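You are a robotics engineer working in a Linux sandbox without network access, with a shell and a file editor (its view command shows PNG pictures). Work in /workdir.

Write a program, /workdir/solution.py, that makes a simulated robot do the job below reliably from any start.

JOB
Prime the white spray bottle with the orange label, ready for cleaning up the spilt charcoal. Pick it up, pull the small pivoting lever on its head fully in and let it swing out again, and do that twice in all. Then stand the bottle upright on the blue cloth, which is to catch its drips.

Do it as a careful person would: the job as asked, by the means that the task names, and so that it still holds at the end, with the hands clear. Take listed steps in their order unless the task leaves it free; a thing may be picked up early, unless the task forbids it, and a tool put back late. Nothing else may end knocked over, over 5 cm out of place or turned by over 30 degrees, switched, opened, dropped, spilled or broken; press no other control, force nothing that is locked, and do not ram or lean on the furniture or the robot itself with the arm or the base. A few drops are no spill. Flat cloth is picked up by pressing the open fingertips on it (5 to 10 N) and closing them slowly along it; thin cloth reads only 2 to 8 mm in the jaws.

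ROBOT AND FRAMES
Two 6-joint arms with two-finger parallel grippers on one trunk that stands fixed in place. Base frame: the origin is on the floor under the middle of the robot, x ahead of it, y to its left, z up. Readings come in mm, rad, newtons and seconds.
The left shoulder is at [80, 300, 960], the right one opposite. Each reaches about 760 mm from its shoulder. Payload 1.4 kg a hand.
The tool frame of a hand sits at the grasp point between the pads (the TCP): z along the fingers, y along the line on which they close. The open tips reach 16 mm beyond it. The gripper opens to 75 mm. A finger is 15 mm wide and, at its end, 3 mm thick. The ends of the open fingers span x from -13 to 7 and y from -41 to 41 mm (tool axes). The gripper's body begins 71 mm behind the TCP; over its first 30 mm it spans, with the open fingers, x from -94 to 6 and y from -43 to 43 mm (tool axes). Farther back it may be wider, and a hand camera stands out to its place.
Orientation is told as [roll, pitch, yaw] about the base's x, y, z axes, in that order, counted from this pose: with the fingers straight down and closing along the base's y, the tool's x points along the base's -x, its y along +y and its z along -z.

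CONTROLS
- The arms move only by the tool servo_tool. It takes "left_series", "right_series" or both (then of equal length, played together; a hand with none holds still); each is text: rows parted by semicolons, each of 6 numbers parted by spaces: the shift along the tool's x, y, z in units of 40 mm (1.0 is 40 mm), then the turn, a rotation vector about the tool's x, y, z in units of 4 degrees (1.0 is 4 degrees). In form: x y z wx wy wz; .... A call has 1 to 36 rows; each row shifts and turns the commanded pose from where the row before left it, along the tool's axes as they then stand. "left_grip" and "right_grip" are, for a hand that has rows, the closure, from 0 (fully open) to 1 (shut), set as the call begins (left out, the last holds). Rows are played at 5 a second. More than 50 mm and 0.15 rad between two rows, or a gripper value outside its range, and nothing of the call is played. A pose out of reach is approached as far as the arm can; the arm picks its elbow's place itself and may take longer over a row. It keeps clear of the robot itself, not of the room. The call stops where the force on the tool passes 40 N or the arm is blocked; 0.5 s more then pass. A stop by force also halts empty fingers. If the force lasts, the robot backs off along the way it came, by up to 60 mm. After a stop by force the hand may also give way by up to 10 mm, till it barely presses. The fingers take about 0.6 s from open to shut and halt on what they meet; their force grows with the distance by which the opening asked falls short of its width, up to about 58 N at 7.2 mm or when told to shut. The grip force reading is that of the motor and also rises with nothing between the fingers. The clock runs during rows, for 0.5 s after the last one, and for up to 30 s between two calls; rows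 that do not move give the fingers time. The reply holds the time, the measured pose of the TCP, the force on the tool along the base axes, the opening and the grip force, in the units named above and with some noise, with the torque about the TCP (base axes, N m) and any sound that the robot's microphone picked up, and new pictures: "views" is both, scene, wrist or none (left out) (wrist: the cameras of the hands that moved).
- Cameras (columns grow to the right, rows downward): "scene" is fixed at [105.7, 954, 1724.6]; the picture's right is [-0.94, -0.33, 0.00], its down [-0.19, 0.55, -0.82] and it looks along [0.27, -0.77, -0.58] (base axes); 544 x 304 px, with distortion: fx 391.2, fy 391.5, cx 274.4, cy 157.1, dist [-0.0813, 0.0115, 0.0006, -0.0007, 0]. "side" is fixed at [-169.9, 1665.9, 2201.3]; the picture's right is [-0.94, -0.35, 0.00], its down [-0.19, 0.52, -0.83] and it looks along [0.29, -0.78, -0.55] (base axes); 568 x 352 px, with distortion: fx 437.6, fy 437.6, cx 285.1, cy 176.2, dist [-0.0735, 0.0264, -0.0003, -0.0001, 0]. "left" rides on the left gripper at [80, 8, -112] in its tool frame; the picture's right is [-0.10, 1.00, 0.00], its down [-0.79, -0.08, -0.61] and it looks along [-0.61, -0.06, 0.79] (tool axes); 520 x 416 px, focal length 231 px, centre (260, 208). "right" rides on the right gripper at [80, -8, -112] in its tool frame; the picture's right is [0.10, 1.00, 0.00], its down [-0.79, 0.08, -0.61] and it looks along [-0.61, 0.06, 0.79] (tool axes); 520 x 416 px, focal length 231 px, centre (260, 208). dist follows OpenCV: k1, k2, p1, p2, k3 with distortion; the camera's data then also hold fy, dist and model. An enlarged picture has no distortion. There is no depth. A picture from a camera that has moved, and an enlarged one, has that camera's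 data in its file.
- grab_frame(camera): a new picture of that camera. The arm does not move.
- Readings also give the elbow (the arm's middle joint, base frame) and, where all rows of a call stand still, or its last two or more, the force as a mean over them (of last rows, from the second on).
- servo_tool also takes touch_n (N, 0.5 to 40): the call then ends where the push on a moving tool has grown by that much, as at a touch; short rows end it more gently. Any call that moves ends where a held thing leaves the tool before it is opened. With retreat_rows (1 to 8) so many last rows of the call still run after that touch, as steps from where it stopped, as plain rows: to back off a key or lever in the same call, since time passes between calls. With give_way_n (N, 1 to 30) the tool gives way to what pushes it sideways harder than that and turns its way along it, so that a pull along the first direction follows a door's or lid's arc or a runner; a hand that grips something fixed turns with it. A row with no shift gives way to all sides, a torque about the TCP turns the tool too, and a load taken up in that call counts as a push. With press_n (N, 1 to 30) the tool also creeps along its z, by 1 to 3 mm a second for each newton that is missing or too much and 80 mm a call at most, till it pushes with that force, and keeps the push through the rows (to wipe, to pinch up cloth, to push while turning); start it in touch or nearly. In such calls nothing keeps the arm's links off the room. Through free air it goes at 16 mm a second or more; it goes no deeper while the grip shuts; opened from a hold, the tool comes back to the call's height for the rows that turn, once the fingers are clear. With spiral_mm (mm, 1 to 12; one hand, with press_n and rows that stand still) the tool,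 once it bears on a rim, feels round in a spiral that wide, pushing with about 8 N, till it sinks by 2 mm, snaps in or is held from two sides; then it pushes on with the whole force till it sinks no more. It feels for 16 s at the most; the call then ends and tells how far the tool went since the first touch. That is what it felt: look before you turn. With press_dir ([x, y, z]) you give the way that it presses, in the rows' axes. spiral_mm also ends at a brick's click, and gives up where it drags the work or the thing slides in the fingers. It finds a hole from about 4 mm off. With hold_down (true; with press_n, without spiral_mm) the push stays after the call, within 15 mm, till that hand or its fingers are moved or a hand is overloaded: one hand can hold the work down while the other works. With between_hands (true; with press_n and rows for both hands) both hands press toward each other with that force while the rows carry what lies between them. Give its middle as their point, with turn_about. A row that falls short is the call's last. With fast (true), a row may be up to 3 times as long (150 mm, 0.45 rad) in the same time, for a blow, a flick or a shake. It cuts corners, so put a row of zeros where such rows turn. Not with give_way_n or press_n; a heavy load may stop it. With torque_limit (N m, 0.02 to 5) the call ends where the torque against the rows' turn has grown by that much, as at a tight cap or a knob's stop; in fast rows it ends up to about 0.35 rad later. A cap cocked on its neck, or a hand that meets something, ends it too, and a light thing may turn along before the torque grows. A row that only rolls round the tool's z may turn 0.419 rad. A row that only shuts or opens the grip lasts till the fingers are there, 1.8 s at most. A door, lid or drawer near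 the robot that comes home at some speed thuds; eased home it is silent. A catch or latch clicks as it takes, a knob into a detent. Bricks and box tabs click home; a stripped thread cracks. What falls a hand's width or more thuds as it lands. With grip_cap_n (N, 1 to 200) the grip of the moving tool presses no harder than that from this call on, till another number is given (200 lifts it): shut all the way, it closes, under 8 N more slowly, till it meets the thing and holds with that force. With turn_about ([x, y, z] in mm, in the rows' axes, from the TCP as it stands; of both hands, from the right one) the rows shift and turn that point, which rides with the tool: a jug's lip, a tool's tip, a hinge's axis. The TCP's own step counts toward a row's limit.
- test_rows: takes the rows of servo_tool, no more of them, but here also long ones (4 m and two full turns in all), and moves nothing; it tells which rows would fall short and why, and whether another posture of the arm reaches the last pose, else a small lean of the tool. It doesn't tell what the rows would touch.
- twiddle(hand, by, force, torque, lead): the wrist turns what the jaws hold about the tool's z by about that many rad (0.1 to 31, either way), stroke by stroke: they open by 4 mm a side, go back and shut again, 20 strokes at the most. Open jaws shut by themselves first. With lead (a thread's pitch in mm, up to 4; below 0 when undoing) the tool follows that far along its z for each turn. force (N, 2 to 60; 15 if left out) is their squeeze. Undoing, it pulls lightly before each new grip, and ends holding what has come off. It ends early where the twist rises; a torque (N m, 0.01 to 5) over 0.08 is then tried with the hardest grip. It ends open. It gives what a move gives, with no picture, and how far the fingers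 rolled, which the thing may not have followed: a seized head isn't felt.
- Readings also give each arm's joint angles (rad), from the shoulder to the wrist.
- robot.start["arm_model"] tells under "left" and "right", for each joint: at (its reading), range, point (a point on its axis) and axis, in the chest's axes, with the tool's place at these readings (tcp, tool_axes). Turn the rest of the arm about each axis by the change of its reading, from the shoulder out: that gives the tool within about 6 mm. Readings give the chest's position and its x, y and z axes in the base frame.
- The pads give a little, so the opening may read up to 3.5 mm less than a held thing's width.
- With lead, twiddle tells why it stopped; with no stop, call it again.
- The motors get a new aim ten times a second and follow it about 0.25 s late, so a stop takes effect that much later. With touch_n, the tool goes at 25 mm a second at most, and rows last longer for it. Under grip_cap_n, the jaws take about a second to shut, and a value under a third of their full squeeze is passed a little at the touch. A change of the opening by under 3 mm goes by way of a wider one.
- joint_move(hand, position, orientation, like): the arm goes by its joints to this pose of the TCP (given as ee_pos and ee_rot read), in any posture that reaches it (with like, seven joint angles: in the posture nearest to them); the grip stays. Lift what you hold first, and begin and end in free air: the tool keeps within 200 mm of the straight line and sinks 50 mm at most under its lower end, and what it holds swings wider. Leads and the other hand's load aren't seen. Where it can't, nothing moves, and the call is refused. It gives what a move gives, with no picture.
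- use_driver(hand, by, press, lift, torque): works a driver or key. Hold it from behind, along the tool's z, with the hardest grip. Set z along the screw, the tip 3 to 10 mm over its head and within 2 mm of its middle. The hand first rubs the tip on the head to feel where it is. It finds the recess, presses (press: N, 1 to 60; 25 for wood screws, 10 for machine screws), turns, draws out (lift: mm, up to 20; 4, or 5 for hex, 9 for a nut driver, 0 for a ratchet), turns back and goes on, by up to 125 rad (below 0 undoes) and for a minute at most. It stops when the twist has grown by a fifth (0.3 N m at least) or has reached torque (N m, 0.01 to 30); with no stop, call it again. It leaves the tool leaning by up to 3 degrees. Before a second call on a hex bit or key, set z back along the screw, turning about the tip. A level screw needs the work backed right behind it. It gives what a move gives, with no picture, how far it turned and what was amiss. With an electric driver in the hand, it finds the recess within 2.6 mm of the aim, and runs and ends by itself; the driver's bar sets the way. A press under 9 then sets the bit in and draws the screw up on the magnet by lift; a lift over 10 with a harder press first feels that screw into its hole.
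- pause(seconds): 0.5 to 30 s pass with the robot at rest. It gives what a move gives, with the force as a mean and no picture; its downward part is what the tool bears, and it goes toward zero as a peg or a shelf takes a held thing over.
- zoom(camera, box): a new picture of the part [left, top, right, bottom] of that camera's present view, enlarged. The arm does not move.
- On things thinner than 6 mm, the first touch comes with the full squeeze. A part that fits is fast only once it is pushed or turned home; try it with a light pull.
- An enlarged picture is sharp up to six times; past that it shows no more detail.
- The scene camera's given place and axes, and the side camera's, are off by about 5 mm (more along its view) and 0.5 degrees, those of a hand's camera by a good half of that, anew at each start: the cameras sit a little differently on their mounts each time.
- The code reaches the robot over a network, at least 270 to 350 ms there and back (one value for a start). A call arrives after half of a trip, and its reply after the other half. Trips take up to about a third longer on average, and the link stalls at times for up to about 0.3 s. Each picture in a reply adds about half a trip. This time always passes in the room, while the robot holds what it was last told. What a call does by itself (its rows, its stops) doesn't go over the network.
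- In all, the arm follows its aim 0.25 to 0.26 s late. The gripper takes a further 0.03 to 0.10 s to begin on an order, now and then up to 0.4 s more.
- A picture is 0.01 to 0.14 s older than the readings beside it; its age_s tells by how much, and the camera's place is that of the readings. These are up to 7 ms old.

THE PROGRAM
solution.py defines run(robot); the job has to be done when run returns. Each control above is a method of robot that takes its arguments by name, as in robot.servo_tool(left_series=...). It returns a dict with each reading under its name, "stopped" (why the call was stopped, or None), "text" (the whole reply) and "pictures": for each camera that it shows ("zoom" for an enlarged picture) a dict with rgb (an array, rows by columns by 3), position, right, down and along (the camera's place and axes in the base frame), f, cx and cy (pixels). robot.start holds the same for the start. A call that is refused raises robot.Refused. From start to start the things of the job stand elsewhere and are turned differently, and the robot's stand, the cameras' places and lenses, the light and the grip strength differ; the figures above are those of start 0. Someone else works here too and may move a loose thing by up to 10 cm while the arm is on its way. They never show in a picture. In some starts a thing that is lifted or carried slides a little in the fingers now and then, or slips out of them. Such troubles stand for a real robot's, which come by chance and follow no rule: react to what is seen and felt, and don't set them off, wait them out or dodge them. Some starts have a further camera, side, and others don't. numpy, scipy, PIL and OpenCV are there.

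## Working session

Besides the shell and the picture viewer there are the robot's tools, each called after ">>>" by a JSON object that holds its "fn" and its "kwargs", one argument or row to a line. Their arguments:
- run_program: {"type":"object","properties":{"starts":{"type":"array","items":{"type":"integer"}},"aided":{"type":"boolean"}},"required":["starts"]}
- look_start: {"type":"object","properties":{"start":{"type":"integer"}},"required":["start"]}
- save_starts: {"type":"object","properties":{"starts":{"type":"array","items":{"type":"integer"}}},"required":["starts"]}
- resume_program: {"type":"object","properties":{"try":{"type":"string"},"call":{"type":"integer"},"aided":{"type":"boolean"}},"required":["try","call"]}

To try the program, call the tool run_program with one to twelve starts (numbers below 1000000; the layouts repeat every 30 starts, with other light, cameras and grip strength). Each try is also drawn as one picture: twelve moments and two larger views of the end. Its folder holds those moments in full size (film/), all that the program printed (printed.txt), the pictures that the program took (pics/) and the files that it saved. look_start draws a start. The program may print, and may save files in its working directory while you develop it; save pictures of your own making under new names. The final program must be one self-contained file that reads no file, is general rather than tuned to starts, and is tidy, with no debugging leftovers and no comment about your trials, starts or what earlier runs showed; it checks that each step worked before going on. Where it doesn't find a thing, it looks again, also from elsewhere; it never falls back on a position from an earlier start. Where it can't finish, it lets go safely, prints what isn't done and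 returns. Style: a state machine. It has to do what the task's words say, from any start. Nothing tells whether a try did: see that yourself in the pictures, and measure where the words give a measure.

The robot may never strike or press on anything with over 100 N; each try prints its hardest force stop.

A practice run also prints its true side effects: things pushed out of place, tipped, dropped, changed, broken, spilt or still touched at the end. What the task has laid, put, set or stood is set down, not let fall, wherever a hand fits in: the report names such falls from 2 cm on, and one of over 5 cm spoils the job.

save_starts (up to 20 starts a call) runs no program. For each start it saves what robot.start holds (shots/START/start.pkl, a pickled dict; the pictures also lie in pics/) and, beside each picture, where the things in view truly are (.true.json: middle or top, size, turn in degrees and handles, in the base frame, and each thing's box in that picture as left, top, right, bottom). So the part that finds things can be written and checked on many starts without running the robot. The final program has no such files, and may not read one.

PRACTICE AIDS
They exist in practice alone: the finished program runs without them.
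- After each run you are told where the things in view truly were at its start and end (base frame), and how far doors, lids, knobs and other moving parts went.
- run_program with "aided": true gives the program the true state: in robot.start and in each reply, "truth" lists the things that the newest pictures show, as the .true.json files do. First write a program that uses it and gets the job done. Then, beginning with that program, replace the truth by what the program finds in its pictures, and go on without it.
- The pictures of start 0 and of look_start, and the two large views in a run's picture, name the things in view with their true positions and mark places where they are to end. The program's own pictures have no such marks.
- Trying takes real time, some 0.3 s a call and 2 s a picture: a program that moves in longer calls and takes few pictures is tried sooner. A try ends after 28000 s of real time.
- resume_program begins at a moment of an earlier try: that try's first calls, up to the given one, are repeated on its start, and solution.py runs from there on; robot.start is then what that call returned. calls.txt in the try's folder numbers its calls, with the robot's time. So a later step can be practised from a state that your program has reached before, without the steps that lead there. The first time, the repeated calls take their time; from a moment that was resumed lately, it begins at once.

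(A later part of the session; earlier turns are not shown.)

```bash
cd /workdir; cat src/a_head.py src/c_vis.py
```

```text
"""Prime the spray bottle and stand it on the cloth.

One hand lifts the bottle by its head. The other comes from the side and pinches lever and collar
together, twice. Then the bottle is stood on the cloth, by the other hand if the first cannot reach.
Lengths are in mm and angles in rad; a pose is a 4 x 4 matrix in the base frame. The bottle's own
frame lies in the middle of its foot, with x along the nozzle and z up.
"""
import math
from collections import namedtuple
from copy import copy
from enum import Enum, auto
from itertools import product

import cv2
import numpy as np
from numpy.linalg import inv, norm
from scipy.spatial.transform import Rotation

DEG = math.pi / 180
UP = np.array([0.0, 0.0, 1.0])
COUNTER = 910.0


# ---------------------------------------------------------------- poses

def rot(vector):
    return Rotation.from_rotvec(vector).as_matrix()


def rotvec(matrix):
    return Rotation.from_matrix(matrix).as_rotvec()


def rx(a):
    c, s = math.cos(a), math.sin(a)
    return np.array([[1, 0, 0], [0, c, -s], [0, s, c]])


def ry(a):
    c, s = math.cos(a), math.sin(a)
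    return np.array([[c, 0, s], [0, 1, 0], [-s, 0, c]])


def rz(a):
    c, s = math.cos(a), math.sin(a)
    return np.array([[c, -s, 0], [s, c, 0], [0, 0, 1]])


def frame(place=(0, 0, 0), axes=np.eye(3)):
    pose = np.eye(4)
    pose[:3, :3], pose[:3, 3] = axes, place
    return pose


def apply(pose, points):
    return np.asarray(points) @ pose[:3, :3].T + pose[:3, 3]


def blend(a, b, share):
    turn = rotvec(a[:3, :3].T @ b[:3, :3])
    return frame(a[:3, 3] + share * (b[:3, 3] - a[:3, 3]), a[:3, :3] @ rot(share * turn))


def apart(a, b):
    """Distance and angle between two poses."""
    cosine = (np.sum(a[:3, :3] * b[:3, :3]) - 1) / 2
    return norm(a[:3, 3] - b[:3, 3]), math.acos(min(1.0, max(-1.0, cosine)))


def heading(vector):
    return math.atan2(vector[1], vector[0])


FINGERS_DOWN = np.diag([-1.0, 1.0, -1.0])


def pointing(yaw, dip):
    """Tool axes with the fingers heading along yaw, dipping below level, the camera underneath."""
    return rz(yaw) @ ry(dip - math.pi / 2) @ FINGERS_DOWN


# ---------------------------------------------------------------- pictures

class Picture:
    """A camera's picture with its geometry, and maps (0 to 1) of what looks orange, white and blue."""

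    def __init__(self, data):
        self.eye = np.array(data['position'], float)
        u, _, v = np.linalg.svd(np.array([data['right'], data['down'], data['along']], float))
        self.axes = u @ v
        self.focal = np.array([data['f'], data.get('fy', data['f'])], float)
        self.centre = np.array([data['cx'], data['cy']], float) - 0.5
        self.distortion = np.array(data.get('dist', [0, 0]), float)[:2]
        self.rgb = np.asarray(data['rgb'], np.float32)[..., :3]
        self.size = np.array(self.rgb.shape[1::-1])
        self.map_colours()

    def map_colours(self):
        colour = cv2.GaussianBlur(self.rgb, (0, 0), 0.7)
        self.tone = 20 * np.sqrt(colour + 5)
        r, g, b = np.moveaxis(colour, 2, 0)
        warmth = (r - b) / (r + b + 8)
        deep = ramp(warmth, 0.36, 0.56) * ramp((r - g) / (r + g + 8), 0.14, 0.24)
        glaring = ramp(warmth, 0.14, 0.24) * ramp((r - 2 * g + b) / (r + 8), 0.07, 0.14)
        self.orange = np.maximum(deep, glaring) * ramp(r, 12, 26) * ramp((g - b) / (g + 8), 0, 0.15)
        self.white = ramp(np.abs(warmth), 0.22, 0.10) * ramp(g, 70, 150)
        self.blue = ramp(warmth, -0.08, -0.22) * ramp(b, 25, 45)

    def brightened(self):
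        """This picture with its deep shadows smoothed and lifted, keeping their hue."""
        smooth, other = cv2.GaussianBlur(self.rgb, (0, 0), 1.2), copy(self)
        rgb = self.rgb + ramp(smooth.max(2, keepdims=True), 30, 10) * (smooth - self.rgb)
        other.rgb = rgb * np.maximum(1, (200 / (rgb.max(2, keepdims=True) + 1)) ** 0.7)
        other.map_colours()
        return other

    def depth(self, points):
        return (points - self.eye) @ self.axes[2]

    def stretch(self, xy):
        r2 = np.minimum((xy ** 2).sum(-1, keepdims=True), 1.0)
        return 1 + self.distortion[0] * r2 + self.distortion[1] * r2 * r2

    def project(self, points):
        local = (points - self.eye) @ self.axes.T
        xy = local[..., :2] / np.maximum(local[..., 2:], 1.0)
        return self.centre + self.focal * xy * self.stretch(xy)

    def ray(self, pixels):
        xy = seen = (np.asarray(pixels, float) - self.centre) / self.focal
        for _ in range(4):
            xy = seen / self.stretch(xy)
        return np.concatenate([xy, np.ones_like(xy[..., :1])], -1) @ self.axes

    def at_height(self, pixels, z):
        ray = self.ray(pixels)
        return self.eye + ray * (z - self.eye[2]) / np.where(np.abs(ray[..., 2:]) < 1e-3, 1e-3, ray[..., 2:])

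    def inside(self, pixels, border=0):
        return np.all((pixels >= border) & (pixels <= self.size - 1 - border), -1)


def ramp(values, zero, one):
    return np.clip((values - zero) / (one - zero), 0, 1)


def sample(image, pixels):
    pixels = pixels.astype(np.float32)
    return cv2.remap(image, pixels[..., 0], pixels[..., 1], cv2.INTER_LINEAR, borderMode=cv2.BORDER_REPLICATE)


# The outline that an open finger shows its hand's camera (tool axes), and the points to test on each stretch of it.
FINGER_OUTLINE = np.array([[4.8, 63.0, -51.9], [4.8, 45.6, -9.9], [4.8, 40.8, 17.0],
                           [3.2, 37.5, 15.0], [-8.0, 37.5, 12.8], [-38.6, 37.5, -31.7]])
FINGER_TESTS = (12, 12, 1, 5, 14)


def camera_offset(picture, tool):
    """How far a hand's camera sits from its given place (tool axes), judged by where it shows the dark open fingers."""
    points, normals = [], []
    for side in (1, -1):
        corners = apply(tool, FINGER_OUTLINE * [1, side, 1])
        for a, b, count in zip(corners, corners[1:], FINGER_TESTS):
            right, down = picture.project(b) - picture.project(a)
            points += [a + (k + 0.5) / count * (b - a) for k in range(count)]
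            normals += [side * np.array([-down, right]) / math.hypot(right, down)] * count
    light, best = picture.tone.max(2), np.zeros(3)
    for step, width in ((1.0, 2.0), (0.25, 1.0)):
        shifts = best + step * np.array(list(product(range(-8, 9), repeat=3))) * [1, 1, 2] @ picture.axes
        pixels, out = picture.project(np.array(points) - shifts[:, None]), width * np.array(normals)
        scores = np.tanh((sample(light, pixels + out) - sample(light, pixels - out)) / 40).mean(1)
        best = shifts[scores.argmax()]
    return best @ tool[:3, :3] if scores.max() > 0.4 else np.zeros(3)


def within_work_area(place):
    return 300 < place[0] < 920 and -520 < place[1] < 420


class Cloth:
    """As much of the cloth as was seen: a convex outline on the counter."""

    def __init__(self, points):
        self.outline = cv2.convexHull(points)
        middle, sides, _ = cv2.minAreaRect(self.outline)
        self.middle, self.near_edge = np.array(middle), float(points[:, 0].min())
        self.plausible = min(sides) > 130 and max(sides) < 400

    def depths(self, bottle):
        """How far inside the outline the rim of a standing bottle's foot lies, point by point."""
        foot = apply(bottle, ring(*SECTIONS[0])[::4])
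        return [cv2.pointPolygonTest(self.outline, (float(x), float(y)), True) for x, y, _ in foot]

    def room(self, bottle):
        return min(self.depths(bottle))

    def overlap(self, bottle):
        return max(self.depths(bottle))


def find_cloth(pictures):
    """The blue patch on the counter, from all these pictures together."""
    patches = []
    for picture in pictures:
        mask = (picture.blue > 0.5).astype(np.uint8)
        for contour in cv2.findContours(mask, cv2.RETR_EXTERNAL, cv2.CHAIN_APPROX_SIMPLE)[0]:
            points = picture.at_height(contour[:, 0], COUNTER + 5)
            patch = points[:, :2].astype(np.float32)
            if (3000 < cv2.contourArea(patch) < 150000 and within_work_area(points.mean(0))
                    and picture.depth(points).min() > 0):
                patches.append(patch)
    cloth = Cloth(np.vstack(patches)) if patches else None
    return cloth if cloth and cloth.plausible else None


# ---------------------------------------------------------------- the bottle's shape, matched to pictures

BACKGROUND, WHITE, ORANGE, LABEL = range(4)
HALF_THICKNESS = 29.2
COLLAR_PLACE = np.array([0.0, 0.0, 218.0])
LABEL_PLACE = np.array([0.0, 0.0, 55.0])
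Part = namedtuple('Part', 'colour points')


def ring(z, half_width, half_thickness, squareness=2.0):
    angles = np.linspace(0, 2 * math.pi, 32, endpoint=False)
    circle = np.c_[np.cos(angles), np.sin(angles)]
    return np.c_[np.sign(circle) * np.abs(circle) ** (2 / squareness) * [half_width, half_thickness], np.full(32, z)]


def turned(colour, low, high):
    return Part(colour, np.vstack([ring(*low), ring(*high)]))


def slab(colour, half_thickness, outline):
    return Part(colour, np.array([(x, y, z) for x, z in outline for y in (-half_thickness, half_thickness)], float))


SECTIONS = [(0, 48, 25, 2.5), (6, 52.5, 27.1, 2.5), (55, 52.7, HALF_THICKNESS, 2.5), (100, 52.7, HALF_THICKNESS, 2.5),
            (115, 48.9, 27.5, 2.5), (130, 41.5, 24.5, 2.5), (150, 30.4, 20.8, 2.25), (172, 18.4, 16.5),
            (186, 13.4, 13.4), (209.4, 13.7, 13.7)]
BODY = [turned(LABEL if low[0] < 100 else WHITE, low, high) for low, high in zip(SECTIONS, SECTIONS[1:])]
COLLAR = [turned(ORANGE, (209.4, 16.2, 16.2), (226.8, 16.2, 16.2)),
          turned(ORANGE, (226.8, 10.6, 10.6), (239.8, 10.6, 10.6))]
HEAD = slab(WHITE, 11.1, [(43.6, 270.1), (-23.2, 267), (-31.6, 259), (-37, 239.8), (12, 239.8), (43.6, 250.3)])
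TAIL = slab(WHITE, 11.1, [(-37, 239.8), (-39.2, 232.1), (-32.9, 227), (-16, 239.8)])
NOZZLE = slab(ORANGE, 7.1, [(43.6, 252.7), (57.6, 252.7), (57.6, 267.5), (43.6, 267.5)])
LEVER = [slab(ORANGE, 5.9, [(30.9, 246.1), (39.3, 248.9), (46.5, 221.9), (39.5, 221.9)]),
         slab(ORANGE, 5.9, [(39.5, 221.9), (46.5, 221.9), (43.7, 202), (38.2, 202)])]
BOTTLE_BALLS = np.array([[x, 0, z, 38] for x in (-24, 24) for z in (20, 65, 110)]
                        + [[0, 0, 155, 32], [0, 0, 200, 24], [40, 0, 215, 18]]
                        + [[-18, 0, 248, 28], [34, 0, 252, 26]], float)


def far_to_near(eye):
    """The bottle's convex parts in the order in which they hide each other from this place in its frame."""
    def stacked(parts):
        return sorted(parts, key=lambda part: -abs(part.points[:, 2].mean() - eye[2]))
    column = stacked(BODY[-1:] + COLLAR)
    if abs(eye[0]) < 17:
        middle = LEVER + [TAIL] + column
    else:
        middle = [TAIL] + column + LEVER if eye[0] > 0 else LEVER + column + [TAIL]
    top = [HEAD, NOZZLE] if eye[0] > 44 else [NOZZLE, HEAD]
    low = stacked(BODY[:-1])
    if eye[2] > 244:
        return low + middle + top
    return top + low + middle if eye[2] > 186 else top + middle + low


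Outline = namedtuple('Outline', 'colour points pixels depths')


def outlines(picture, pose):
    found = []
    for part in far_to_near(apply(inv(pose), picture.eye)):
        world = apply(pose, part.points)
        depths = picture.depth(world)
        if depths.min() > 12:
            pixels = picture.project(world)
            hull = cv2.convexHull(pixels.astype(np.float32), clockwise=False, returnPoints=False)[:, 0]
            found.append(Outline(part.colour, part.points[hull], pixels[hull], depths[hull]))
    return found


def paint(lines, values, size, origin=0, scale=1.0):
    canvas = np.zeros(size[::-1], np.uint8)
    for line, value in zip(lines, values):
        corners = np.round(np.clip((line.pixels - origin) * scale, -3e4, 3e4) * 16).astype(np.int32)
        cv2.fillConvexPoly(canvas, corners, int(value), shift=4)
    return canvas


def slide(picture, pose, window):
    """Shift the bottle across the view, by up to window, to where its colours fit best: (score, pose)."""
    lines = outlines(picture, pose)
    collar = apply(pose, COLLAR_PLACE)
    if not lines or picture.depth(collar) < 30:
        return -1.0, pose
    per_mm = picture.focal[0] / picture.depth(collar)
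    scale = min(1.0, 0.5 / per_mm)
    pixels, middle = np.vstack([line.pixels for line in lines]), picture.project(collar)
    low = np.maximum(pixels.min(0), middle - 230 * per_mm) - 8 * per_mm
    high = np.minimum(pixels.max(0), middle + 230 * per_mm) + 8 * per_mm
    size, play = np.maximum(np.ceil((high - low) * scale).astype(int), 1), int(window * per_mm * scale) + 1
    template = paint(lines, [line.colour for line in lines], size, low, scale)
    orange, white = template == ORANGE, template == WHITE
    if orange.sum() < 3 or white.sum() < 3:
        return -1.0, pose

    def near(mask, distance):
        width = 2 * max(1, round(distance * per_mm * scale)) + 1
        return cv2.dilate(mask.astype(np.uint8), np.ones((width, width), np.uint8)) > 0

    def correlate(image, kernel):
        warp = np.c_[np.eye(2) / scale, low - play / scale]
        crop = cv2.warpAffine(image, warp, tuple(size + 2 * play), flags=cv2.INTER_LINEAR | cv2.WARP_INVERSE_MAP)
        return cv2.matchTemplate(crop, kernel.astype(np.float32), cv2.TM_CCORR)

    round_orange = near(orange, 8) & ~orange & (template != LABEL)
    round_white = near(white, 6) & (template == BACKGROUND)
    scores = (correlate(picture.orange, (1.0 * orange - round_orange) / orange.sum())
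              + 0.5 * correlate(picture.white, white / white.sum() - round_white / max(round_white.sum(), 1)))
    _, score, _, at = cv2.minMaxLoc(scores)
    ray = picture.ray(middle + (np.array(at) - play) / scale)
    return score, frame(picture.eye + ray * picture.depth(collar) - collar) @ pose


def visible_edges(picture, pose, spacing=3.0):
    """Points on the bottle's visible edges, their normals in the picture, and the side that is orange."""
    lines = outlines(picture, pose)
    owners = paint(lines, range(1, len(lines) + 1), picture.size)
    colours = np.array([BACKGROUND] + [line.colour for line in lines])
    found = [np.zeros((0, 6))]
    for number, line in enumerate(lines, 1):
        steps = np.roll(line.pixels, -1, 0) - line.pixels
        lengths = norm(steps, axis=1) + 1e-9
        ends = np.r_[0, np.cumsum(lengths)]
        run = np.arange(spacing / 2, min(ends[-1], 6000), spacing)
        edge = np.searchsorted(ends, run) - 1
        share = ((run - ends[edge]) / lengths[edge])[:, None]
        pixels, normals = line.pixels[edge] + share * steps[edge], steps[edge, ::-1] * [1, -1] / lengths[edge, None]
        keep = picture.inside(pixels, 4)
        edge, share, pixels, normals = edge[keep], share[keep], pixels[keep], normals[keep]
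        inner, outer = (owners[tuple(np.round(pixels + out * normals).astype(int).T[::-1])] for out in (-1.5, 2.0))
        beyond = colours[outer]
        keep = ((inner == number) & (outer < number) & (beyond != line.colour) & (beyond != LABEL)
                & ((line.colour != LABEL) | (beyond == BACKGROUND)))
        first, second = line.depths[edge, None], np.roll(line.depths, -1)[edge, None]
        share = share * first / (share * first + (1 - share) * second)
        points = line.points[edge] + share * (np.roll(line.points, -1, 0) - line.points)[edge]
        found.append(np.c_[points, normals, float(line.colour == ORANGE) - (beyond == ORANGE)][keep])
    found = np.vstack(found)
    return found[:, :3], found[:, 3:5], found[:, 5]


def nearest_edges(picture, pixels, normals, orange_side, reach):
    """Along each normal, the offset and strength of the likeliest edge within reach pixels."""
    offsets = np.arange(-reach - 2, reach + 2.01, 0.5)
    across = pixels[:, None] + offsets[None, :, None] * normals[:, None]
    tone, orange = sample(picture.tone, across), sample(picture.orange, across)
    step, light, side = norm(tone[:, 5:-3] - tone[:, 3:-5], axis=2), tone.max(2), orange_side[:, None]
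    plausible = np.where(side != 0, ramp(side * (orange[:, :-8] - orange[:, 8:]), 0, 0.67),
                         ramp(light[:, :-8], 105, 140) * ramp(light[:, 8:], 85, 125))
    peak = np.zeros_like(step, bool)
    peak[:, 1:-1] = (step[:, 1:-1] >= step[:, :-2]) & (step[:, 1:-1] > step[:, 2:])
    strength, offsets = peak * plausible * step / (step + 10), offsets[4:-4]
    best = np.clip(np.argmax(strength * np.exp(-0.5 * (offsets / reach) ** 2), 1), 1, len(offsets) - 2)
    each = np.arange(len(best))
    before, at, after = (step[each, best + k] for k in (-1, 0, 1))
    fraction = np.clip((before - after) / np.minimum(before - 2 * at + after, -1e-6), -1, 1)
    return offsets[best] + 0.25 * fraction, strength[each, best]


Sighting = namedtuple('Sighting', 'support pose')
FIRST_DOUBT = (20, 20, 20, 0.08, 0.08, 0.15)
NEXT_DOUBT = (8, 8, 8, 0.025, 0.025, 0.025)


def refine(picture, guess, doubt, reaches=(8, 8, 6, 4, 3, 2, 2)):
    """Fit the bottle's edges to the picture's. doubt is the guess's spread: three shifts, three turns.

    The support is the share of the edges that were found, with the orange ones counting double.
    """
    pose, stiffness = guess, 1 / np.array(doubt, float) ** 2
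    for reach in reaches:
        points, normals, side = visible_edges(picture, pose)
        if len(points) < 20:
            return Sighting(0.0, guess)
        pixels = picture.project(apply(pose, points))
        offsets, strength = nearest_edges(picture, pixels, normals, side, reach)
        goals = pixels + offsets[:, None] * normals
        for _ in range(3):
            collar, world = apply(pose, COLLAR_PLACE), apply(pose, points)
            pixels = picture.project(world)
            misses = ((goals - pixels) * normals).sum(1)
            slopes = np.stack([((picture.project(world + step) - pixels) * normals).sum(1) * 100
                               for step in np.eye(3) / 100], 1)
            slopes = np.c_[slopes, np.cross(world - collar, slopes)]
            weights = strength ** 2 * np.where(side != 0, 1.0, 0.5) / (1 + (misses / (0.35 * reach)) ** 2)
            drift = np.r_[apply(guess, COLLAR_PLACE) - collar, rotvec(guess[:3, :3] @ pose[:3, :3].T)]
            change = np.linalg.solve(slopes.T @ (slopes * weights[:, None]) + np.diag(stiffness),
                                     slopes.T @ (weights * misses) + stiffness * drift)
            pose = frame(collar + change[:3], rot(change[3:])) @ frame(-collar) @ pose
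    hit = (np.abs(misses) < 1.3) & (strength > 0.25)
    orange, white = (hit[kind].sum() / max(kind.sum(), 15) for kind in (side != 0, side == 0))
    return Sighting((2 * orange + white) / 3, pose)


def track(picture, guess, window, doubt, yaws=(0,)):
    """The best fit near a guess: up to window across the view, a little along it, turned by these yaws.

    Where the fit is poor, the bottle may be in shadow, and the brightened picture is tried too.
    """
    collar = apply(guess, COLLAR_PLACE)
    along = (collar - picture.eye) * min(0.1, window / norm(collar - picture.eye))

    def fit(view):
        fits = []
        for yaw in yaws:
            poses = [frame(collar + k * along, rz(yaw)) @ frame(-collar) @ guess for k in (-1, 0, 1)]
            tries = sorted((slide(view, pose, window) for pose in poses), key=lambda tried: -tried[0])
            fits += [refine(view, pose, doubt) for _, pose in tries[:2]]
        return max(fits, key=lambda seen: seen.support - 0.3 * apart(seen.pose, guess)[1])

    plain = fit(picture)
    return plain if plain.support > 0.6 else max(plain, fit(picture.brightened()), key=lambda seen: seen.support)


def is_in_shadow(picture, bottle):
    """Whether the picture is nearly black where one of the bottle's orange parts should be."""
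    middles = np.array([[part.points.mean(0) for part in COLLAR + LEVER + [NOZZLE]]])
    return sample(picture.rgb.max(2), picture.project(apply(bottle, middles))).min() < 7


def shows_lever_out(picture, bottle):
    """Whether the picture is orange where the lever's tip hangs at rest."""
    tip = np.array([[(x, 0, z) for x in (39, 41, 43, 45)] for z in (204, 208, 212)], float)
    pixels = picture.project(apply(track(picture, bottle, 25, NEXT_DOUBT).pose, tip))
    return any(sample(view.orange, pixels).max(1).mean() > 0.5 for view in (picture, picture.brightened()))


# How the bottle can rest on the counter: its axes, and the height of its foot's middle.
STANDING = [(np.eye(3), 0.0)]
LYING = [(rx(face * math.pi / 2), HALF_THICKNESS) for face in (1, -1)]


def is_upright(pose):
    return pose[2, 2] > math.cos(25 * DEG)


def search(picture, stances):
    """Look for the bottle resting on the counter wherever the picture shows orange."""
    _, _, stats, spots = cv2.connectedComponentsWithStats((picture.orange > 0.4).astype(np.uint8))
    spots = spots[1:][np.argsort(-stats[1:, cv2.CC_STAT_AREA])]
    tries = []
    for (axes, height), anchor in product(stances, (COLLAR_PLACE, LABEL_PLACE)):
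        places = []
        for place in picture.at_height(spots, COUNTER + height + (axes @ anchor)[2]):
            if (within_work_area(place) and picture.depth(place) > 50 and len(places) < 5
                    and all(norm(place - other) > 40 for other in places)):
                places.append(place)
        for place, yaw in product(places, np.arange(0, 360, 20) * DEG):
            score, pose = slide(picture, frame(place, rz(yaw) @ axes) @ frame(-anchor), 50)
            collar = apply(pose, COLLAR_PLACE)
            rested = picture.at_height(picture.project(collar), collar[2] + COUNTER + height - pose[2, 3])
            tries.append((score, frame(rested - collar) @ pose))
    tries.sort(key=lambda tried: -tried[0])
    fits = [refine(picture, pose, (30, 30, 8, 0.02, 0.02, 0.3), (4, 3, 3, 2, 2)) for _, pose in tries[:8]]
    return max(fits, key=lambda seen: seen.support, default=Sighting(0.0, None))
```

```bash
cd /workdir; cat src/f_job.py
```

```text
# ---------------------------------------------------------------- the job

STROKES = 2
MOST_ROUNDS = 12
GOOD_SUPPORT = 0.45
HEAD_OPENING = (17, 29)
LEVER_IN_OPENING = (37, 57)
PUSHED = 12.0


class State(Enum):
    READY = auto()
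    SURVEY = auto()
    PICK = auto()
    LIFT = auto()
    PUMP = auto()
    DELIVER = auto()
    RECOVER = auto()
    GIVE_UP = auto()
    END = auto()


class Job:
    def __init__(self, robot):
        self.rig = Rig(robot)
        self.cameras = [name for name in ('scene', 'side') if name in robot.start['pictures']]
        self.bottle = self.cloth = None
        self.holder = self.in_hand = self.rest_height = self.pinch_face = None
        self.near_bottle = set()
        self.misses = dict.fromkeys(SIDES, 0)  # Picks in a row that did not lead to a lift.
        self.strokes = self.rounds = 0
        self.stood_on_cloth = self.done = False

    def run(self):
        state, failures = State.READY, 0
        while state is not State.END:
            try:
                state = getattr(self, state.name.lower())()
            except (Setback, self.rig.robot.Refused) as setback:
                print(f'{state.name}: {setback}')
                failures = failures + 1 if state in (State.RECOVER, State.GIVE_UP) else 0
                state = State.RECOVER if failures < 4 else State.GIVE_UP if failures < 6 else State.END
        if self.strokes < STROKES:
            print(f'Not done: the lever was pulled {self.strokes} of {STROKES} times.')
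        if self.holder is not None:
            print('Not done: the bottle could not be set down and is still held.')
        print('Done: the bottle is primed and stands on the cloth.' if self.done
              else 'Not done: the bottle was not stood on the cloth.')

    # ------------------------------------------------------------ states

    def ready(self):
        """Bring both hands up from beside the counter, to where they hide little of it."""
        pictures = [Picture(self.rig.readings['pictures'][camera]) for camera in self.cameras]
        seen = max((search(picture, STANDING) for picture in pictures), key=lambda seen: seen.support)
        self.bottle = seen.pose if seen.support > GOOD_SUPPORT else None
        for arm in self.rig.arms.values():
            pose = arm.pose
            arm.line(frame((-20, 30 * arm.side, max(0.0, 1030 - pose[2, 3]))) @ pose, 30)
            arm.travel(home(arm.side), self.obstacles(arm))
        return State.SURVEY

    def survey(self):
        """Find bottle and cloth, and decide what is left to do."""
        self.rounds += 1
        if self.rounds > MOST_ROUNDS:
            return State.END
        if not (self.look_from_afar() or self.look_with_hands()):
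            raise Setback('the bottle or the cloth was not found')
        if not is_upright(self.bottle):
            raise Setback('the bottle is lying')
        self.done = self.stood_on_cloth and self.cloth.room(self.bottle) > 10
        self.stood_on_cloth = False
        return State.END if self.done else State.PICK

    def pick(self):
        """Close the fingers on the bottle's head."""
        plan = plan_pick(self.bottle, self.cloth, self.strokes == STROKES, self.misses)
        if plan is None:
            raise Setback('the bottle is out of reach')
        arm, grip = self.rig.arms[plan[0]], plan[1]
        self.misses[arm.name] += 1
        self.make_room(self.other(arm), balls(arm.side, inverse(arm.side, self.bottle @ grip.pose)))
        self.draw_near(arm, lambda distance: backed(self.bottle @ grip.pose, distance))
        grips = [other for _, other in plan_grips(arm.side, self.bottle) if other.from_nozzle == grip.from_nozzle]
        grip = grips[0] if grips else grip
        self.steer_in(arm, lambda distance: backed(self.bottle @ grip.pose, distance))
        arm.set_opening(0)
        if not HEAD_OPENING[0] < arm.opening < HEAD_OPENING[1]:
            raise Setback(f'the fingers closed to {arm.opening:.0f} mm, which is not the head')
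        self.holder, self.in_hand = arm, grip.in_hand
        arm.goal = arm.pose
        self.rest_height = arm.goal[2, 3]
        return State.LIFT

    def lift(self):
        """Take up the weight, raise the bottle and hold it where the other hand can work the lever."""
        arm, to_pump = self.holder, self.strokes < STROKES
        up = plan_lift_off(arm.side, arm.goal)
        plan = None if up is None else plan_holding(arm.side, up, self.in_hand, self.cloth, to_pump)
        if plan is None:
            raise Setback('there is no place to hold the bottle')
        pose, self.pinch_face = plan
        self.misses[arm.name] = 0
        arm.bear((arm.goal, 1.0, 10), (up, 1.0, 7), (pose, 1.0, 12))
        self.check_hold()
        if arm.pose[2, 3] < self.rest_height + CARRY_HEIGHT / 2:
            raise Setback('the bottle did not come off the counter')
        return State.PUMP if to_pump else State.DELIVER

    def pump(self):
        """Pinch lever and collar together and let go, until that has been done twice."""
        arm, face = self.other(self.holder), self.pinch_face
        self.draw_near(arm, lambda distance: lever_line(self.bottle, face, distance))
        self.steer_in(arm, lambda distance: lever_line(self.bottle, face, distance))
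        while self.strokes < STROKES:
            try:
                arm.set_opening(0)
            finally:
                closed = arm.opening
                self.strokes += LEVER_IN_OPENING[0] < closed < LEVER_IN_OPENING[1]
            arm.set_opening(75)
            self.check_grip()
            if not LEVER_IN_OPENING[0] < closed < LEVER_IN_OPENING[1]:
                raise Setback(f'the fingers closed to {closed:.0f} mm, which is not the lever pulled in')
            if not any(shows_lever_out(self.rig.picture(arm.name), self.bottle) for _ in range(3)):
                raise Setback('the lever was not seen to swing out again')
        self.back_off(arm)
        self.send_home(arm)
        return State.DELIVER

    def deliver(self):
        """Stand the bottle on the cloth, or else where the other hand can take it there."""
        arm = self.holder
        self.check_hold()
        self.cloth = find_cloth([self.rig.picture(camera) for camera in self.cameras]) or self.cloth
        hand = at_height(arm.goal, self.rest_height + CARRY_HEIGHT)
        over_cloth = plan_placing(arm.side, hand, self.in_hand, self.cloth)
        pose = over_cloth if over_cloth is not None else plan_handover(arm.side, hand, self.in_hand, self.cloth)
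        if pose is None:
            raise Setback('the cloth is out of reach')
        self.set_down(pose)
        self.release()
        self.stood_on_cloth = over_cloth is not None
        self.back_off(arm)
        self.send_home(arm)
        return State.SURVEY

    def recover(self):
        """Get both hands free and clear of the bottle, leaving it standing if it is still held."""
        holder = self.holder
        holding = holder is not None and holder.opening > HEAD_OPENING[0]
        for arm in [arm for arm in self.near_bottle if arm is not holder]:
            arm.set_opening(75)
            if holder is not None and not (holding and holder.load):
                # The bottle has come down, perhaps with its head on these fingers: they follow it first.
                arm.line(raised(arm.pose, -PUMP_HEIGHT), 8)
            self.back_off(arm)
        if holder is not None:
            if holding:
                self.set_down(holder.goal)
            self.release()
            self.back_off(holder)
        for arm in self.rig.arms.values():
            self.send_home(arm)
        return State.SURVEY

    def give_up(self):
        """Let go of the bottle if it is still held, unless it would fall."""
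        arm = self.holder
        if arm is not None and arm.pose[2, 3] < self.rest_height + 20:
            self.release()
            self.back_off(arm)
        return State.END

    # ------------------------------------------------------------ looking

    def look_from_afar(self):
        """Find bottle and cloth with the fixed cameras."""
        views = {camera: self.rig.picture(camera) for camera in self.cameras}
        self.cloth = find_cloth(views.values()) or self.cloth
        for stances in (STANDING, LYING):
            rough = [(search(view, stances), camera) for camera, view in views.items()]
            for seen, camera in sorted(rough, key=lambda found: -found[0].support):
                if seen.support > 0.25:
                    picture = self.rig.close_up(camera, views[camera], apply(seen.pose, (0, 0, 135)), 180)
                    seen = search(picture, stances)
                    if seen.support > 0.6:
                        self.bottle = seen.pose
                        return self.cloth is not None
        self.bottle = None
        return False

    def look_with_hands(self):
        """Look for what is missing with the hands' cameras, from several sides."""
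        for name, yaw in product(('right', 'left'), (-35, 0, 35)):
            arm = self.rig.arms[name]
            arm.travel(frame((310, 290 * arm.side, 1130), pointing((yaw - 20 * arm.side) * DEG, 45 * DEG)),
                       self.obstacles(arm))
            picture = self.rig.picture(name)
            self.cloth = self.cloth or find_cloth([picture])
            if self.bottle is None:
                seen = search(picture, STANDING + LYING)
                self.bottle = seen.pose if seen.support > 0.55 else None
            if self.bottle is not None and self.cloth is not None:
                return True
        return False

    def sight(self, arm, window, doubt, yaws=(0,), trust=1.0):
        """Correct the bottle's pose by this hand's camera. Tells how far its collar was from where it was thought.

        A hand that is already at the bottle has seen it before. There a poor fit counts only in part, and in deep
        shadow the hand goes by what it saw last; the fingers' opening will tell whether that was right.
        """
        picture, near = self.rig.picture(arm.name), arm in self.near_bottle
        seen = track(picture, self.bottle, window, doubt, yaws)
        shift = norm(apply(seen.pose, COLLAR_PLACE) - apply(self.bottle, COLLAR_PLACE))
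        if seen.support < 0.3 or shift > 1.25 * window:
            if near and is_in_shadow(picture, self.bottle):
                return 0.0
            raise Setback(f'the {arm.name} camera does not show the bottle where it was')
        weight = ramp(seen.support, 0.3, 0.6) if near else 1.0
        self.bottle = blend(self.bottle, seen.pose, trust * weight)
        return weight * shift

    def check_grip(self):
        if self.holder is not None and self.holder.opening < HEAD_OPENING[0]:
            raise Setback('the bottle slipped out of the fingers')

    def check_hold(self):
        """See how the bottle sits in the fingers now."""
        arm = self.holder
        self.check_grip()
        self.bottle = arm.pose @ self.in_hand
        self.sight(arm, 20, (6, 6, 6, 0.03, 0.03, 0.03))
        self.in_hand = inv(arm.pose) @ self.bottle
        if inv(self.in_hand)[2, 3] > 266:
            raise Setback('the bottle has slid to the end of the grip')

    # ------------------------------------------------------------ moving

    def other(self, arm):
        return next(other for other in self.rig.arms.values() if other is not arm)

    def obstacles(self, arm):
        other = self.other(arm)
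        found = [MAST_BALLS, balls(other.side, other.joints)]
        if self.bottle is not None:
            found.append(np.c_[apply(self.bottle, BOTTLE_BALLS[:, :3]), BOTTLE_BALLS[:, 3]])
        return np.vstack(found)

    def send(self, arm, pose):
        if effort(arm.pose, pose) > 40:
            arm.travel(pose, self.obstacles(arm))
            self.check_grip()

    def send_home(self, arm):
        self.send(arm, home(arm.side))

    def make_room(self, arm, needed):
        """Keep this arm well away from these balls."""
        crowded = gap(balls(arm.side, inverse(arm.side, home(arm.side))), needed) < 90
        self.send(arm, aside(arm.side) if crowded else home(arm.side))

    def draw_near(self, arm, target):
        """Go to the start of the way in, which target gives by the distance left, and see where the bottle is."""
        obstacles = self.obstacles(arm)
        arm.travel(plan_first_stop(arm.side, target, obstacles), obstacles)
        self.sight(arm, 100, FIRST_DOUBT, (0, -0.3, 0.3))

    def steer_in(self, arm, target):
        """Bring the open hand along its way in by stages."""
        self.steer_to(arm, target, STANDOFF, 25)
        for _ in range(3):
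            if all(self.steer_to(arm, target, *stage) for stage in ((65, 8), (35, 3.5), (0, 3))):
                return
        raise Setback(f'the {arm.name} hand did not get to the bottle')

    def steer_to(self, arm, target, distance, tolerance):
        """Correct the hand by its camera until it stands at this stage. Tells whether it does."""
        for _ in range(4):
            self.check_grip()
            goal = target(distance)
            miss, angle = apart(arm.pose, goal)
            if miss < tolerance and angle < (1.5 + tolerance / 4) * DEG:
                return True
            if margin(inverse(arm.side, goal)) < -0.03:
                raise Setback(f'the {arm.name} hand does not reach the bottle from here')
            if distance < STANDOFF:
                self.near_bottle.add(arm)
            arm.line(goal)
            shift = self.sight(arm, 25, NEXT_DOUBT, trust=1.0 if distance else 0.6)
            if not distance and shift > PUSHED:
                return False
        return apart(arm.pose, target(distance))[0] < 2 * tolerance

    def set_down(self, above):
        """Carry the bottle to this pose, lower it and hand its weight back, until the arm pushes neither way."""
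        arm = self.holder
        down = at_height(above, self.rest_height - 3)
        load = float(above[2, 3] > self.rest_height + 5)
        arm.bear((above, load, 12), (down, load, 6), (down, 0.0, 9))
        for _ in range(3):
            if apart(arm.pose, arm.goal)[0] > 4:
                arm.bear((arm.pose, 0.0, 6))
        self.check_grip()
        self.bottle = arm.pose @ self.in_hand

    def release(self):
        arm = self.holder
        arm.set_opening(75)
        arm.anchor()
        self.holder = None

    def back_off(self, arm):
        """Draw the open hand back level, as far as the arm allows."""
        pose = arm.pose
        away = -rz(heading(pose[:, 2]))[:, 0]
        ways = [frame(distance * away) @ pose for distance in np.arange(STANDOFF, 0, -10)]
        arm.line(next((way for way in ways if ease(arm.side, [way]) > 0.03), ways[-1]))
        self.near_bottle.discard(arm)


def run(robot):
    Job(robot).run()
```

```bash
cd /workdir; cat src/d_plan.py src/e_arm.py
```

```text
# ---------------------------------------------------------------- planning

# An arm counts as blocked if a call ends with the tool far off its command. So the bottle is held at
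# rest only where the arm sags little; on the way it may be more.
EASY_SAG, MOST_SAG = 11.5 * DEG, 13 * DEG
CARRY_HEIGHT = 45.0
PUMP_HEIGHT = 72.0
STANDOFF = 120.0
MAST_BALLS = np.array([[-40 + 18 * k, 0, 950 + 100 * k, 75] for k in range(8)], float)


def home(side):
    return frame((320, 310 * side, 1150), pointing(0, 10 * DEG))


def aside(side):
    return frame((250, 470 * side, 1150), pointing(35 * DEG * side, 10 * DEG))


def backed(pose, distance):
    """The tool's pose drawn back along its fingers."""
    return pose @ frame((0, 0, -distance))


def raised(pose, height):
    return frame(height * UP) @ pose


def at_height(pose, z):
    return raised(pose, z - pose[2, 3])


class Grip(namedtuple('Grip', 'from_nozzle skew dip', defaults=(0.0, 6 * DEG))):
    """The head between the fingers, which lie along it but for skew. Closing them turns the bottle into line."""

    @property
    def pose(self):
        """The tool's pose in the bottle's frame."""
        pivot, tcp = (14, 2) if self.from_nozzle else (-5, 5)
        axes = pointing(math.pi * self.from_nozzle, self.dip)
        return frame((pivot, 0, 251), rz(self.skew)) @ frame((tcp - pivot, 0, 0), axes)

    @property
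    def in_hand(self):
        """The bottle's pose in the tool's frame once the fingers are shut."""
        return inv(self._replace(skew=0.0).pose)


# The plain grips with what each costs. Fingers that slope up reach farther, but leave the other hand less room.
GRIPS = {Grip(False): 0, Grip(True): 0, Grip(False, dip=-4 * DEG): 30}


def lever_grip(face):
    """The tool's pose in the bottle's frame for pinching lever and collar, coming at this face (1 or -1).

    The fingers slope up, so that their broad backs pass under the head and under the other hand.
    """
    return frame((16.5, 3 * face, 204), pointing(-face * math.pi / 2, -23 * DEG))


def ease(side, poses):
    """The least joint margin over these tool poses."""
    return min(margin(inverse(side, pose)) for pose in poses)


def can_bear(side, pose, least_margin=0.12):
    q = inverse(side, pose)
    return margin(q) > least_margin and margin(q - sag(side, q)[0]) > least_margin - 0.06


def can_carry(side, start, end):
    return all(can_bear(side, blend(start, end, share), 0.07) for share in np.linspace(0.125, 1, 8))


def turned_about(pose, place, yaw):
    """The pose moved level to this place (x, y) and turned about the vertical to this yaw."""
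    return frame((*place, pose[2, 3]), rz(yaw - heading(pose[:, 2])) @ pose[:3, :3])


def carry_options(hand, places, yaws=np.arange(-100, 101, 10) * DEG):
    return [turned_about(hand, place, yaw) for place, yaw in product(places, yaws)]


def grid(low, high, step):
    return [np.array(place) for place in product(*(np.arange(a, b + 1, step) for a, b in zip(low, high)))]


def effort(start, end):
    distance, angle = apart(start, end)
    return distance + 100 * angle


def plan_placing(side, hand, in_hand, cloth, from_here=True):
    """The carrying pose over the cloth, as near its middle as the arm can bear the bottle."""
    places = [place for place in grid(cloth.middle - 60, cloth.middle + 60, 12) if norm(place - cloth.middle) < 56]
    options = carry_options(hand, places)
    options.sort(key=lambda pose: 8 * norm(pose[:2, 3] - cloth.middle) + 100 * apart(hand, pose)[1])
    for pose in options:
        low = raised(pose, -CARRY_HEIGHT)
        if (can_bear(side, pose) and cloth.room(pose @ in_hand) > 25 and ease(side, (low, backed(low, STANDOFF))) > 0.08
                and (not from_here or can_carry(side, hand, pose))):
            return pose
    return None


def plan_grips(side, bottle):
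    """The grips (cost, grip) that this arm can take on the standing bottle, cheapest first."""
    options = []
    for (plain, cost), skew in product(GRIPS.items(), range(-40, 41, 5)):
        grip = plain._replace(skew=skew * DEG)
        hand = bottle @ grip.pose
        slack = ease(side, (hand, backed(hand, STANDOFF), raised(hand, 8)))
        if slack > 0.08:
            stretch = max(0.0, LIMITS[2, 0] + 0.45 - inverse(side, hand)[2])
            options.append((cost + abs(skew) + 100 * max(0.0, 0.3 - slack) + 200 * stretch, grip))
    return sorted(options)


def outward(side, place):
    """The level direction from this arm's shoulder to the place."""
    return rz(heading(place - mount(side)))[:, 0]


def plan_pick(bottle, cloth, pumped, misses):
    """The hand and grip with which to take the standing bottle.

    Best is a hand that would still reach if the bottle stood farther off, that can also set it on the cloth, and that
    has not missed it before.
    """
    options = []
    for name, side in SIDES.items():
        for cost, grip in plan_grips(side, bottle)[:1]:
            farther = plan_grips(side, frame(30 * outward(side, bottle[:3, 3])) @ bottle)
            if all(other.from_nozzle != grip.from_nozzle for _, other in farther):
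                cost += 60
            hand = raised(bottle @ inv(grip.in_hand), CARRY_HEIGHT)
            if plan_placing(side, hand, grip.in_hand, cloth, from_here=False) is None:
                cost += 150 if pumped else 20
            options.append((cost + 50 * misses[name], name, grip))
    return min(options)[1:] if options else None


def plan_lift_off(side, hand):
    """The pose to which to raise the bottle: straight up, or drawn in and turned as the arm's reach requires."""
    places = [hand[:2, 3] - distance * outward(side, hand[:3, 3])[:2] for distance in range(0, 81, 10)]
    options = carry_options(raised(hand, CARRY_HEIGHT), places, heading(hand[:, 2]) + np.arange(-30, 31, 5) * DEG)
    options.sort(key=lambda pose: effort(hand, pose))
    return next((pose for pose in options if can_bear(side, pose, 0.1)), None)


def clear_counter(cloth):
    """Places on the counter, between the bottle's side of it and the cloth's middle."""
    return grid((cloth.near_edge + 5, cloth.middle[1] - 260), (cloth.middle[0] + 40, cloth.middle[1]), 20)


def brink(pose, cloth):
    """A cost for having the bottle near the counter's front edge or the sink."""
    return 4 * max(0.0, cloth.near_edge + 60 - pose[0, 3]) + 2 * max(0.0, -80 - pose[1, 3])


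def lever_line(bottle, face, distance):
    """The pinching hand's pose at this distance on its level way in."""
    return bottle @ frame((0, face * distance, 0)) @ lever_grip(face)


def plan_holding(side, hand, in_hand, cloth, to_pump):
    """A pose on the way to the cloth at which to hold the bottle, and the face at which the other hand can pump."""
    options = []
    for pose in carry_options(raised(hand, to_pump * (PUMP_HEIGHT - CARRY_HEIGHT)), clear_counter(cloth)):
        if can_bear(side, pose, 0.15) and (droop := sag(side, inverse(side, pose))[1]) < MOST_SAG:
            way = (effort(hand, pose) + norm(pose[:2, 3] - cloth.middle) + brink(pose, cloth)
                   + 10000 * max(0.0, droop - EASY_SAG))
            for face in (1, -1):
                slack = ease(-side, [lever_line(pose @ in_hand, face, distance) for distance in (0, STANDOFF)])
                if slack > 0.08 or not to_pump:
                    options.append((way + to_pump * 1500 * max(0.0, 0.3 - slack), face, pose))
    options.sort(key=lambda option: option[0])
    for _, face, pose in options:
        links = balls(side, inverse(side, pose))[:-len(HAND_BALLS)]
        other = balls(-side, inverse(-side, lever_line(pose @ in_hand, face, 0)))
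        if (gap(links, other) > 20 or not to_pump) and can_carry(side, hand, pose):
            return pose, face
    return None


def plan_handover(side, hand, in_hand, cloth):
    """A carrying pose from which to set the bottle down where the other hand can take it."""
    options = []
    for pose in carry_options(hand, clear_counter(cloth)):
        low = raised(pose, -CARRY_HEIGHT)
        bottle = low @ in_hand
        astride = cloth.room(bottle) < 15 and cloth.overlap(bottle) > -15
        if not astride and can_bear(side, pose) and ease(side, (low, backed(low, STANDOFF))) > 0.08:
            for from_nozzle in (False, True):
                other = bottle @ Grip(from_nozzle).pose
                slack = ease(-side, (other, backed(other, STANDOFF), raised(other, CARRY_HEIGHT)))
                if slack > 0.15:
                    options.append((effort(hand, pose) + brink(pose, cloth) + 1500 * max(0.0, 0.4 - slack), pose))
    options.sort(key=lambda option: option[0])
    return next((pose for _, pose in options if can_carry(side, hand, pose)), None)


def clearance(side, q, obstacles):
    """How far the arm stays from these balls, the counter, the things at its back and the cupboard over it."""
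    own = balls(side, q)
    x, z, radius = own[:, 0], own[:, 2], own[:, 3]
    over_counter = np.maximum(z - COUNTER, 300 - x) - radius
    over_things = np.maximum(z - COUNTER - 100, 680 - x) - radius
    under_cupboard = np.maximum(COUNTER + 500 - z, 600 - x) - radius
    return min(gap(own, obstacles), over_counter.min(), over_things.min(), under_cupboard.min())


def plan_first_stop(side, target, obstacles):
    """The pose on the way in from which to take the first look: as far out as the arm has room for."""
    for more in (60, 40, 20):
        q = inverse(side, target(STANDOFF + more))
        if margin(q) > 0.08 and clearance(side, q, obstacles) > 15:
            return target(STANDOFF + more)
    return target(STANDOFF)


def plan_route(side, start, end, obstacles):
    """Joint angles at the corners of a free way from start to end."""
    needed = min(25.0, clearance(side, start, obstacles) - 3, clearance(side, end, obstacles) - 3)

    def free(a, b):
        steps = int(np.abs(b - a).max() / 0.05) + 2
        return all(clearance(side, q, obstacles) > needed for q in np.linspace(a, b, steps)[1:])

    if free(start, end):
        return [start, end]
    rest = inverse(side, home(side))
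    draws = np.random.default_rng(0).normal(0, 0.4, (300, 6))
    corners = [rest] + [q for q in np.vstack([(start + end) / 2 + draws[:150], rest + draws[150:]]) if margin(q) > 0.1]
    corners.sort(key=lambda q: norm(q - start) + norm(q - end))
    corners = [q for q in corners if clearance(side, q, obstacles) > needed]
    first = [q for q in corners if free(start, q)]
    for q in first:
        if free(q, end):
            return [start, q, end]
    last = [q for q in corners if free(end, q)]
    return next(([start, a, b, end] for a, b in product(first[:15], last[:15]) if free(a, b)), None)


# ---------------------------------------------------------------- moving the arms

MOST_ROWS = 36


class Setback(Exception):
    """A step did not work; the job goes on from a fresh look."""


class Rig:
    """The robot with its latest readings."""

    def __init__(self, robot):
        self.robot, self.readings = robot, robot.start
        self.arms = {name: Arm(self, name) for name in SIDES}

    def servo(self, **arguments):
        self.readings = self.robot.servo_tool(**arguments)
        if self.readings['stopped']:
            for arm in self.arms.values():
                arm.note_stop()
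            raise Setback(self.readings['stopped'])

    def picture(self, camera):
        picture = Picture(self.robot.grab_frame(camera=camera)['pictures'][camera])
        if camera in self.arms:
            picture.eye += self.arms[camera].pose[:3, :3] @ self.arms[camera].camera_offset
        return picture

    def close_up(self, camera, view, place, radius):
        """An enlarged picture of what lies within radius of this place, as far as it is in the view."""
        half = radius * view.focal[0] / view.depth(place)
        middle = view.project(place)
        box = np.r_[np.maximum(middle - half, 0), np.minimum(middle + half, view.size)]
        return Picture(self.robot.zoom(camera=camera, box=[int(v) for v in box])['pictures']['zoom'])


class Arm:
    """One arm. Its joints are soft, so its aim, the pose that it is told to take, lies beyond where it is to get.

    An empty hand's joints trail by their friction: leads holds how far, for each joint going down and going up.
    A hand that holds the bottle at a goal also sags, by the share of the weight that it bears, its load.
    """

    def __init__(self, rig, name):
        self.rig, self.name, self.side = rig, name, SIDES[name]
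        self.camera_offset = camera_offset(Picture(rig.readings['pictures'][name]), self.pose)
        self.aim, self.goal, self.load, self.leads = self.pose, None, 0.0, None
        self.anchor()

    @property
    def pose(self):
        roll, pitch, yaw = self.rig.readings[self.name + '_ee_rot']
        return frame(self.rig.readings[self.name + '_ee_pos'], rz(yaw) @ ry(pitch) @ rx(roll) @ FINGERS_DOWN)

    @property
    def joints(self):
        return inverse(self.side, self.pose)

    @property
    def opening(self):
        return self.rig.readings[self.name + '_opening']

    @property
    def lead(self):
        return inverse(self.side, self.aim) - self.joints

    def anchor(self):
        """Reckon the aim afresh from where the arm stands, bearing nothing."""
        self.aim = forward(self.side, self.joints + np.clip(self.lead, -FRICTION, FRICTION))[0]
        self.goal, self.load, self.leads = None, 0.0, np.array([-FRICTION, FRICTION])

    def note_stop(self):
        """A stop sets the aim to where the tool stands. A hand with the bottle in it then sinks and tips from there."""
        goal, self.aim = self.goal, self.pose
        self.anchor()
        if goal is not None:
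            bend, angle = sag(self.side, self.joints)
            tipped = math.acos(min(1.0, goal[2, :3] @ self.pose[2, :3]))
            self.aim = self.goal = forward(self.side, self.joints - min(1.0, tipped / angle) * bend)[0]

    def play(self, poses):
        """Aim at these poses in turn, one row for each."""
        steps = [inv(a) @ b for a, b in zip([self.aim] + poses, poses)]
        numbers = [np.r_[step[:3, 3] / 40, rotvec(step[:3, :3]) / (4 * DEG)] for step in steps]
        rows = [' '.join(f'{v:.5f}' for v in row) for row in numbers]
        for first in range(0, len(rows), MOST_ROWS):
            self.rig.servo(**{self.name + '_series': '; '.join(rows[first:first + MOST_ROWS])})
            self.aim = poses[:first + MOST_ROWS][-1]

    def set_opening(self, opening):
        self.rig.servo(**{self.name + '_series': '; '.join(['0 0 0 0 0 0'] * 4), self.name + '_grip': 1 - opening / 75})

    def line(self, target, step=15.0):
        """Move the empty hand straight to the target, each joint led by as much as it last trailed going that way."""
        wanted, lead = inverse(self.side, target), self.lead
        change = wanted - self.joints
        moving = np.flatnonzero(np.abs(change) > 0.1 * DEG)
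        ways = (change[moving] > 0).astype(int)
        lead[moving] = self.leads[ways, moving]
        end = forward(self.side, wanted + lead)[0]
        distance, angle = apart(self.aim, end)
        count = int(max(distance / step, angle / 0.08)) + 1
        self.play([blend(self.aim, end, share) for share in np.linspace(0, 1, count + 1)[1:]])
        self.leads[ways, moving] = self.lead[moving]

    def travel(self, target, obstacles):
        """Move the empty hand to the target by its joints, round the obstacles."""
        self.anchor()
        route = plan_route(self.side, inverse(self.side, self.aim), inverse(self.side, target), obstacles)
        if route is None:
            raise Setback(f'no free way for the {self.name} arm')
        poses = []
        for start, end in zip(route, route[1:]):
            fine = [forward(self.side, q)[0] for q in np.linspace(start, end, 41)]
            distance, angle = np.max([apart(a, b) for a, b in zip(fine, fine[1:])], 0) * 40
            count = int(max(distance / 40, angle / 0.13, np.abs(end - start).max() / 0.13)) + 1
            poses += [forward(self.side, q)[0] for q in np.linspace(start, end, count + 1)[1:]]
            poses.append(poses[-1])
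        self.play(poses)
        self.anchor()

    def bear(self, *legs):
        """Move the holding hand in one call. Each leg is (goal, share of the weight borne there, mm a row)."""
        ends = [(self.goal, self.load)] + [leg[:2] for leg in legs]
        lengths = np.array([(effort(a, b) + 50 * abs(now - then)) / leg[2]
                            for (a, then), (b, now), leg in zip(ends, ends[1:], legs)])
        counts = (lengths * min(1.0, (MOST_ROWS - len(legs)) / max(lengths.sum(), 1.0))).astype(int) + 1
        poses = []
        for (a, then), (b, now), count in zip(ends, ends[1:], counts):
            for share in np.linspace(0, 1, count + 1)[1:]:
                q = inverse(self.side, blend(a, b, share))
                poses.append(forward(self.side, q - (then + share * (now - then)) * sag(self.side, q)[0])[0])
        self.play(poses)
        self.goal, self.load = ends[-1]
```

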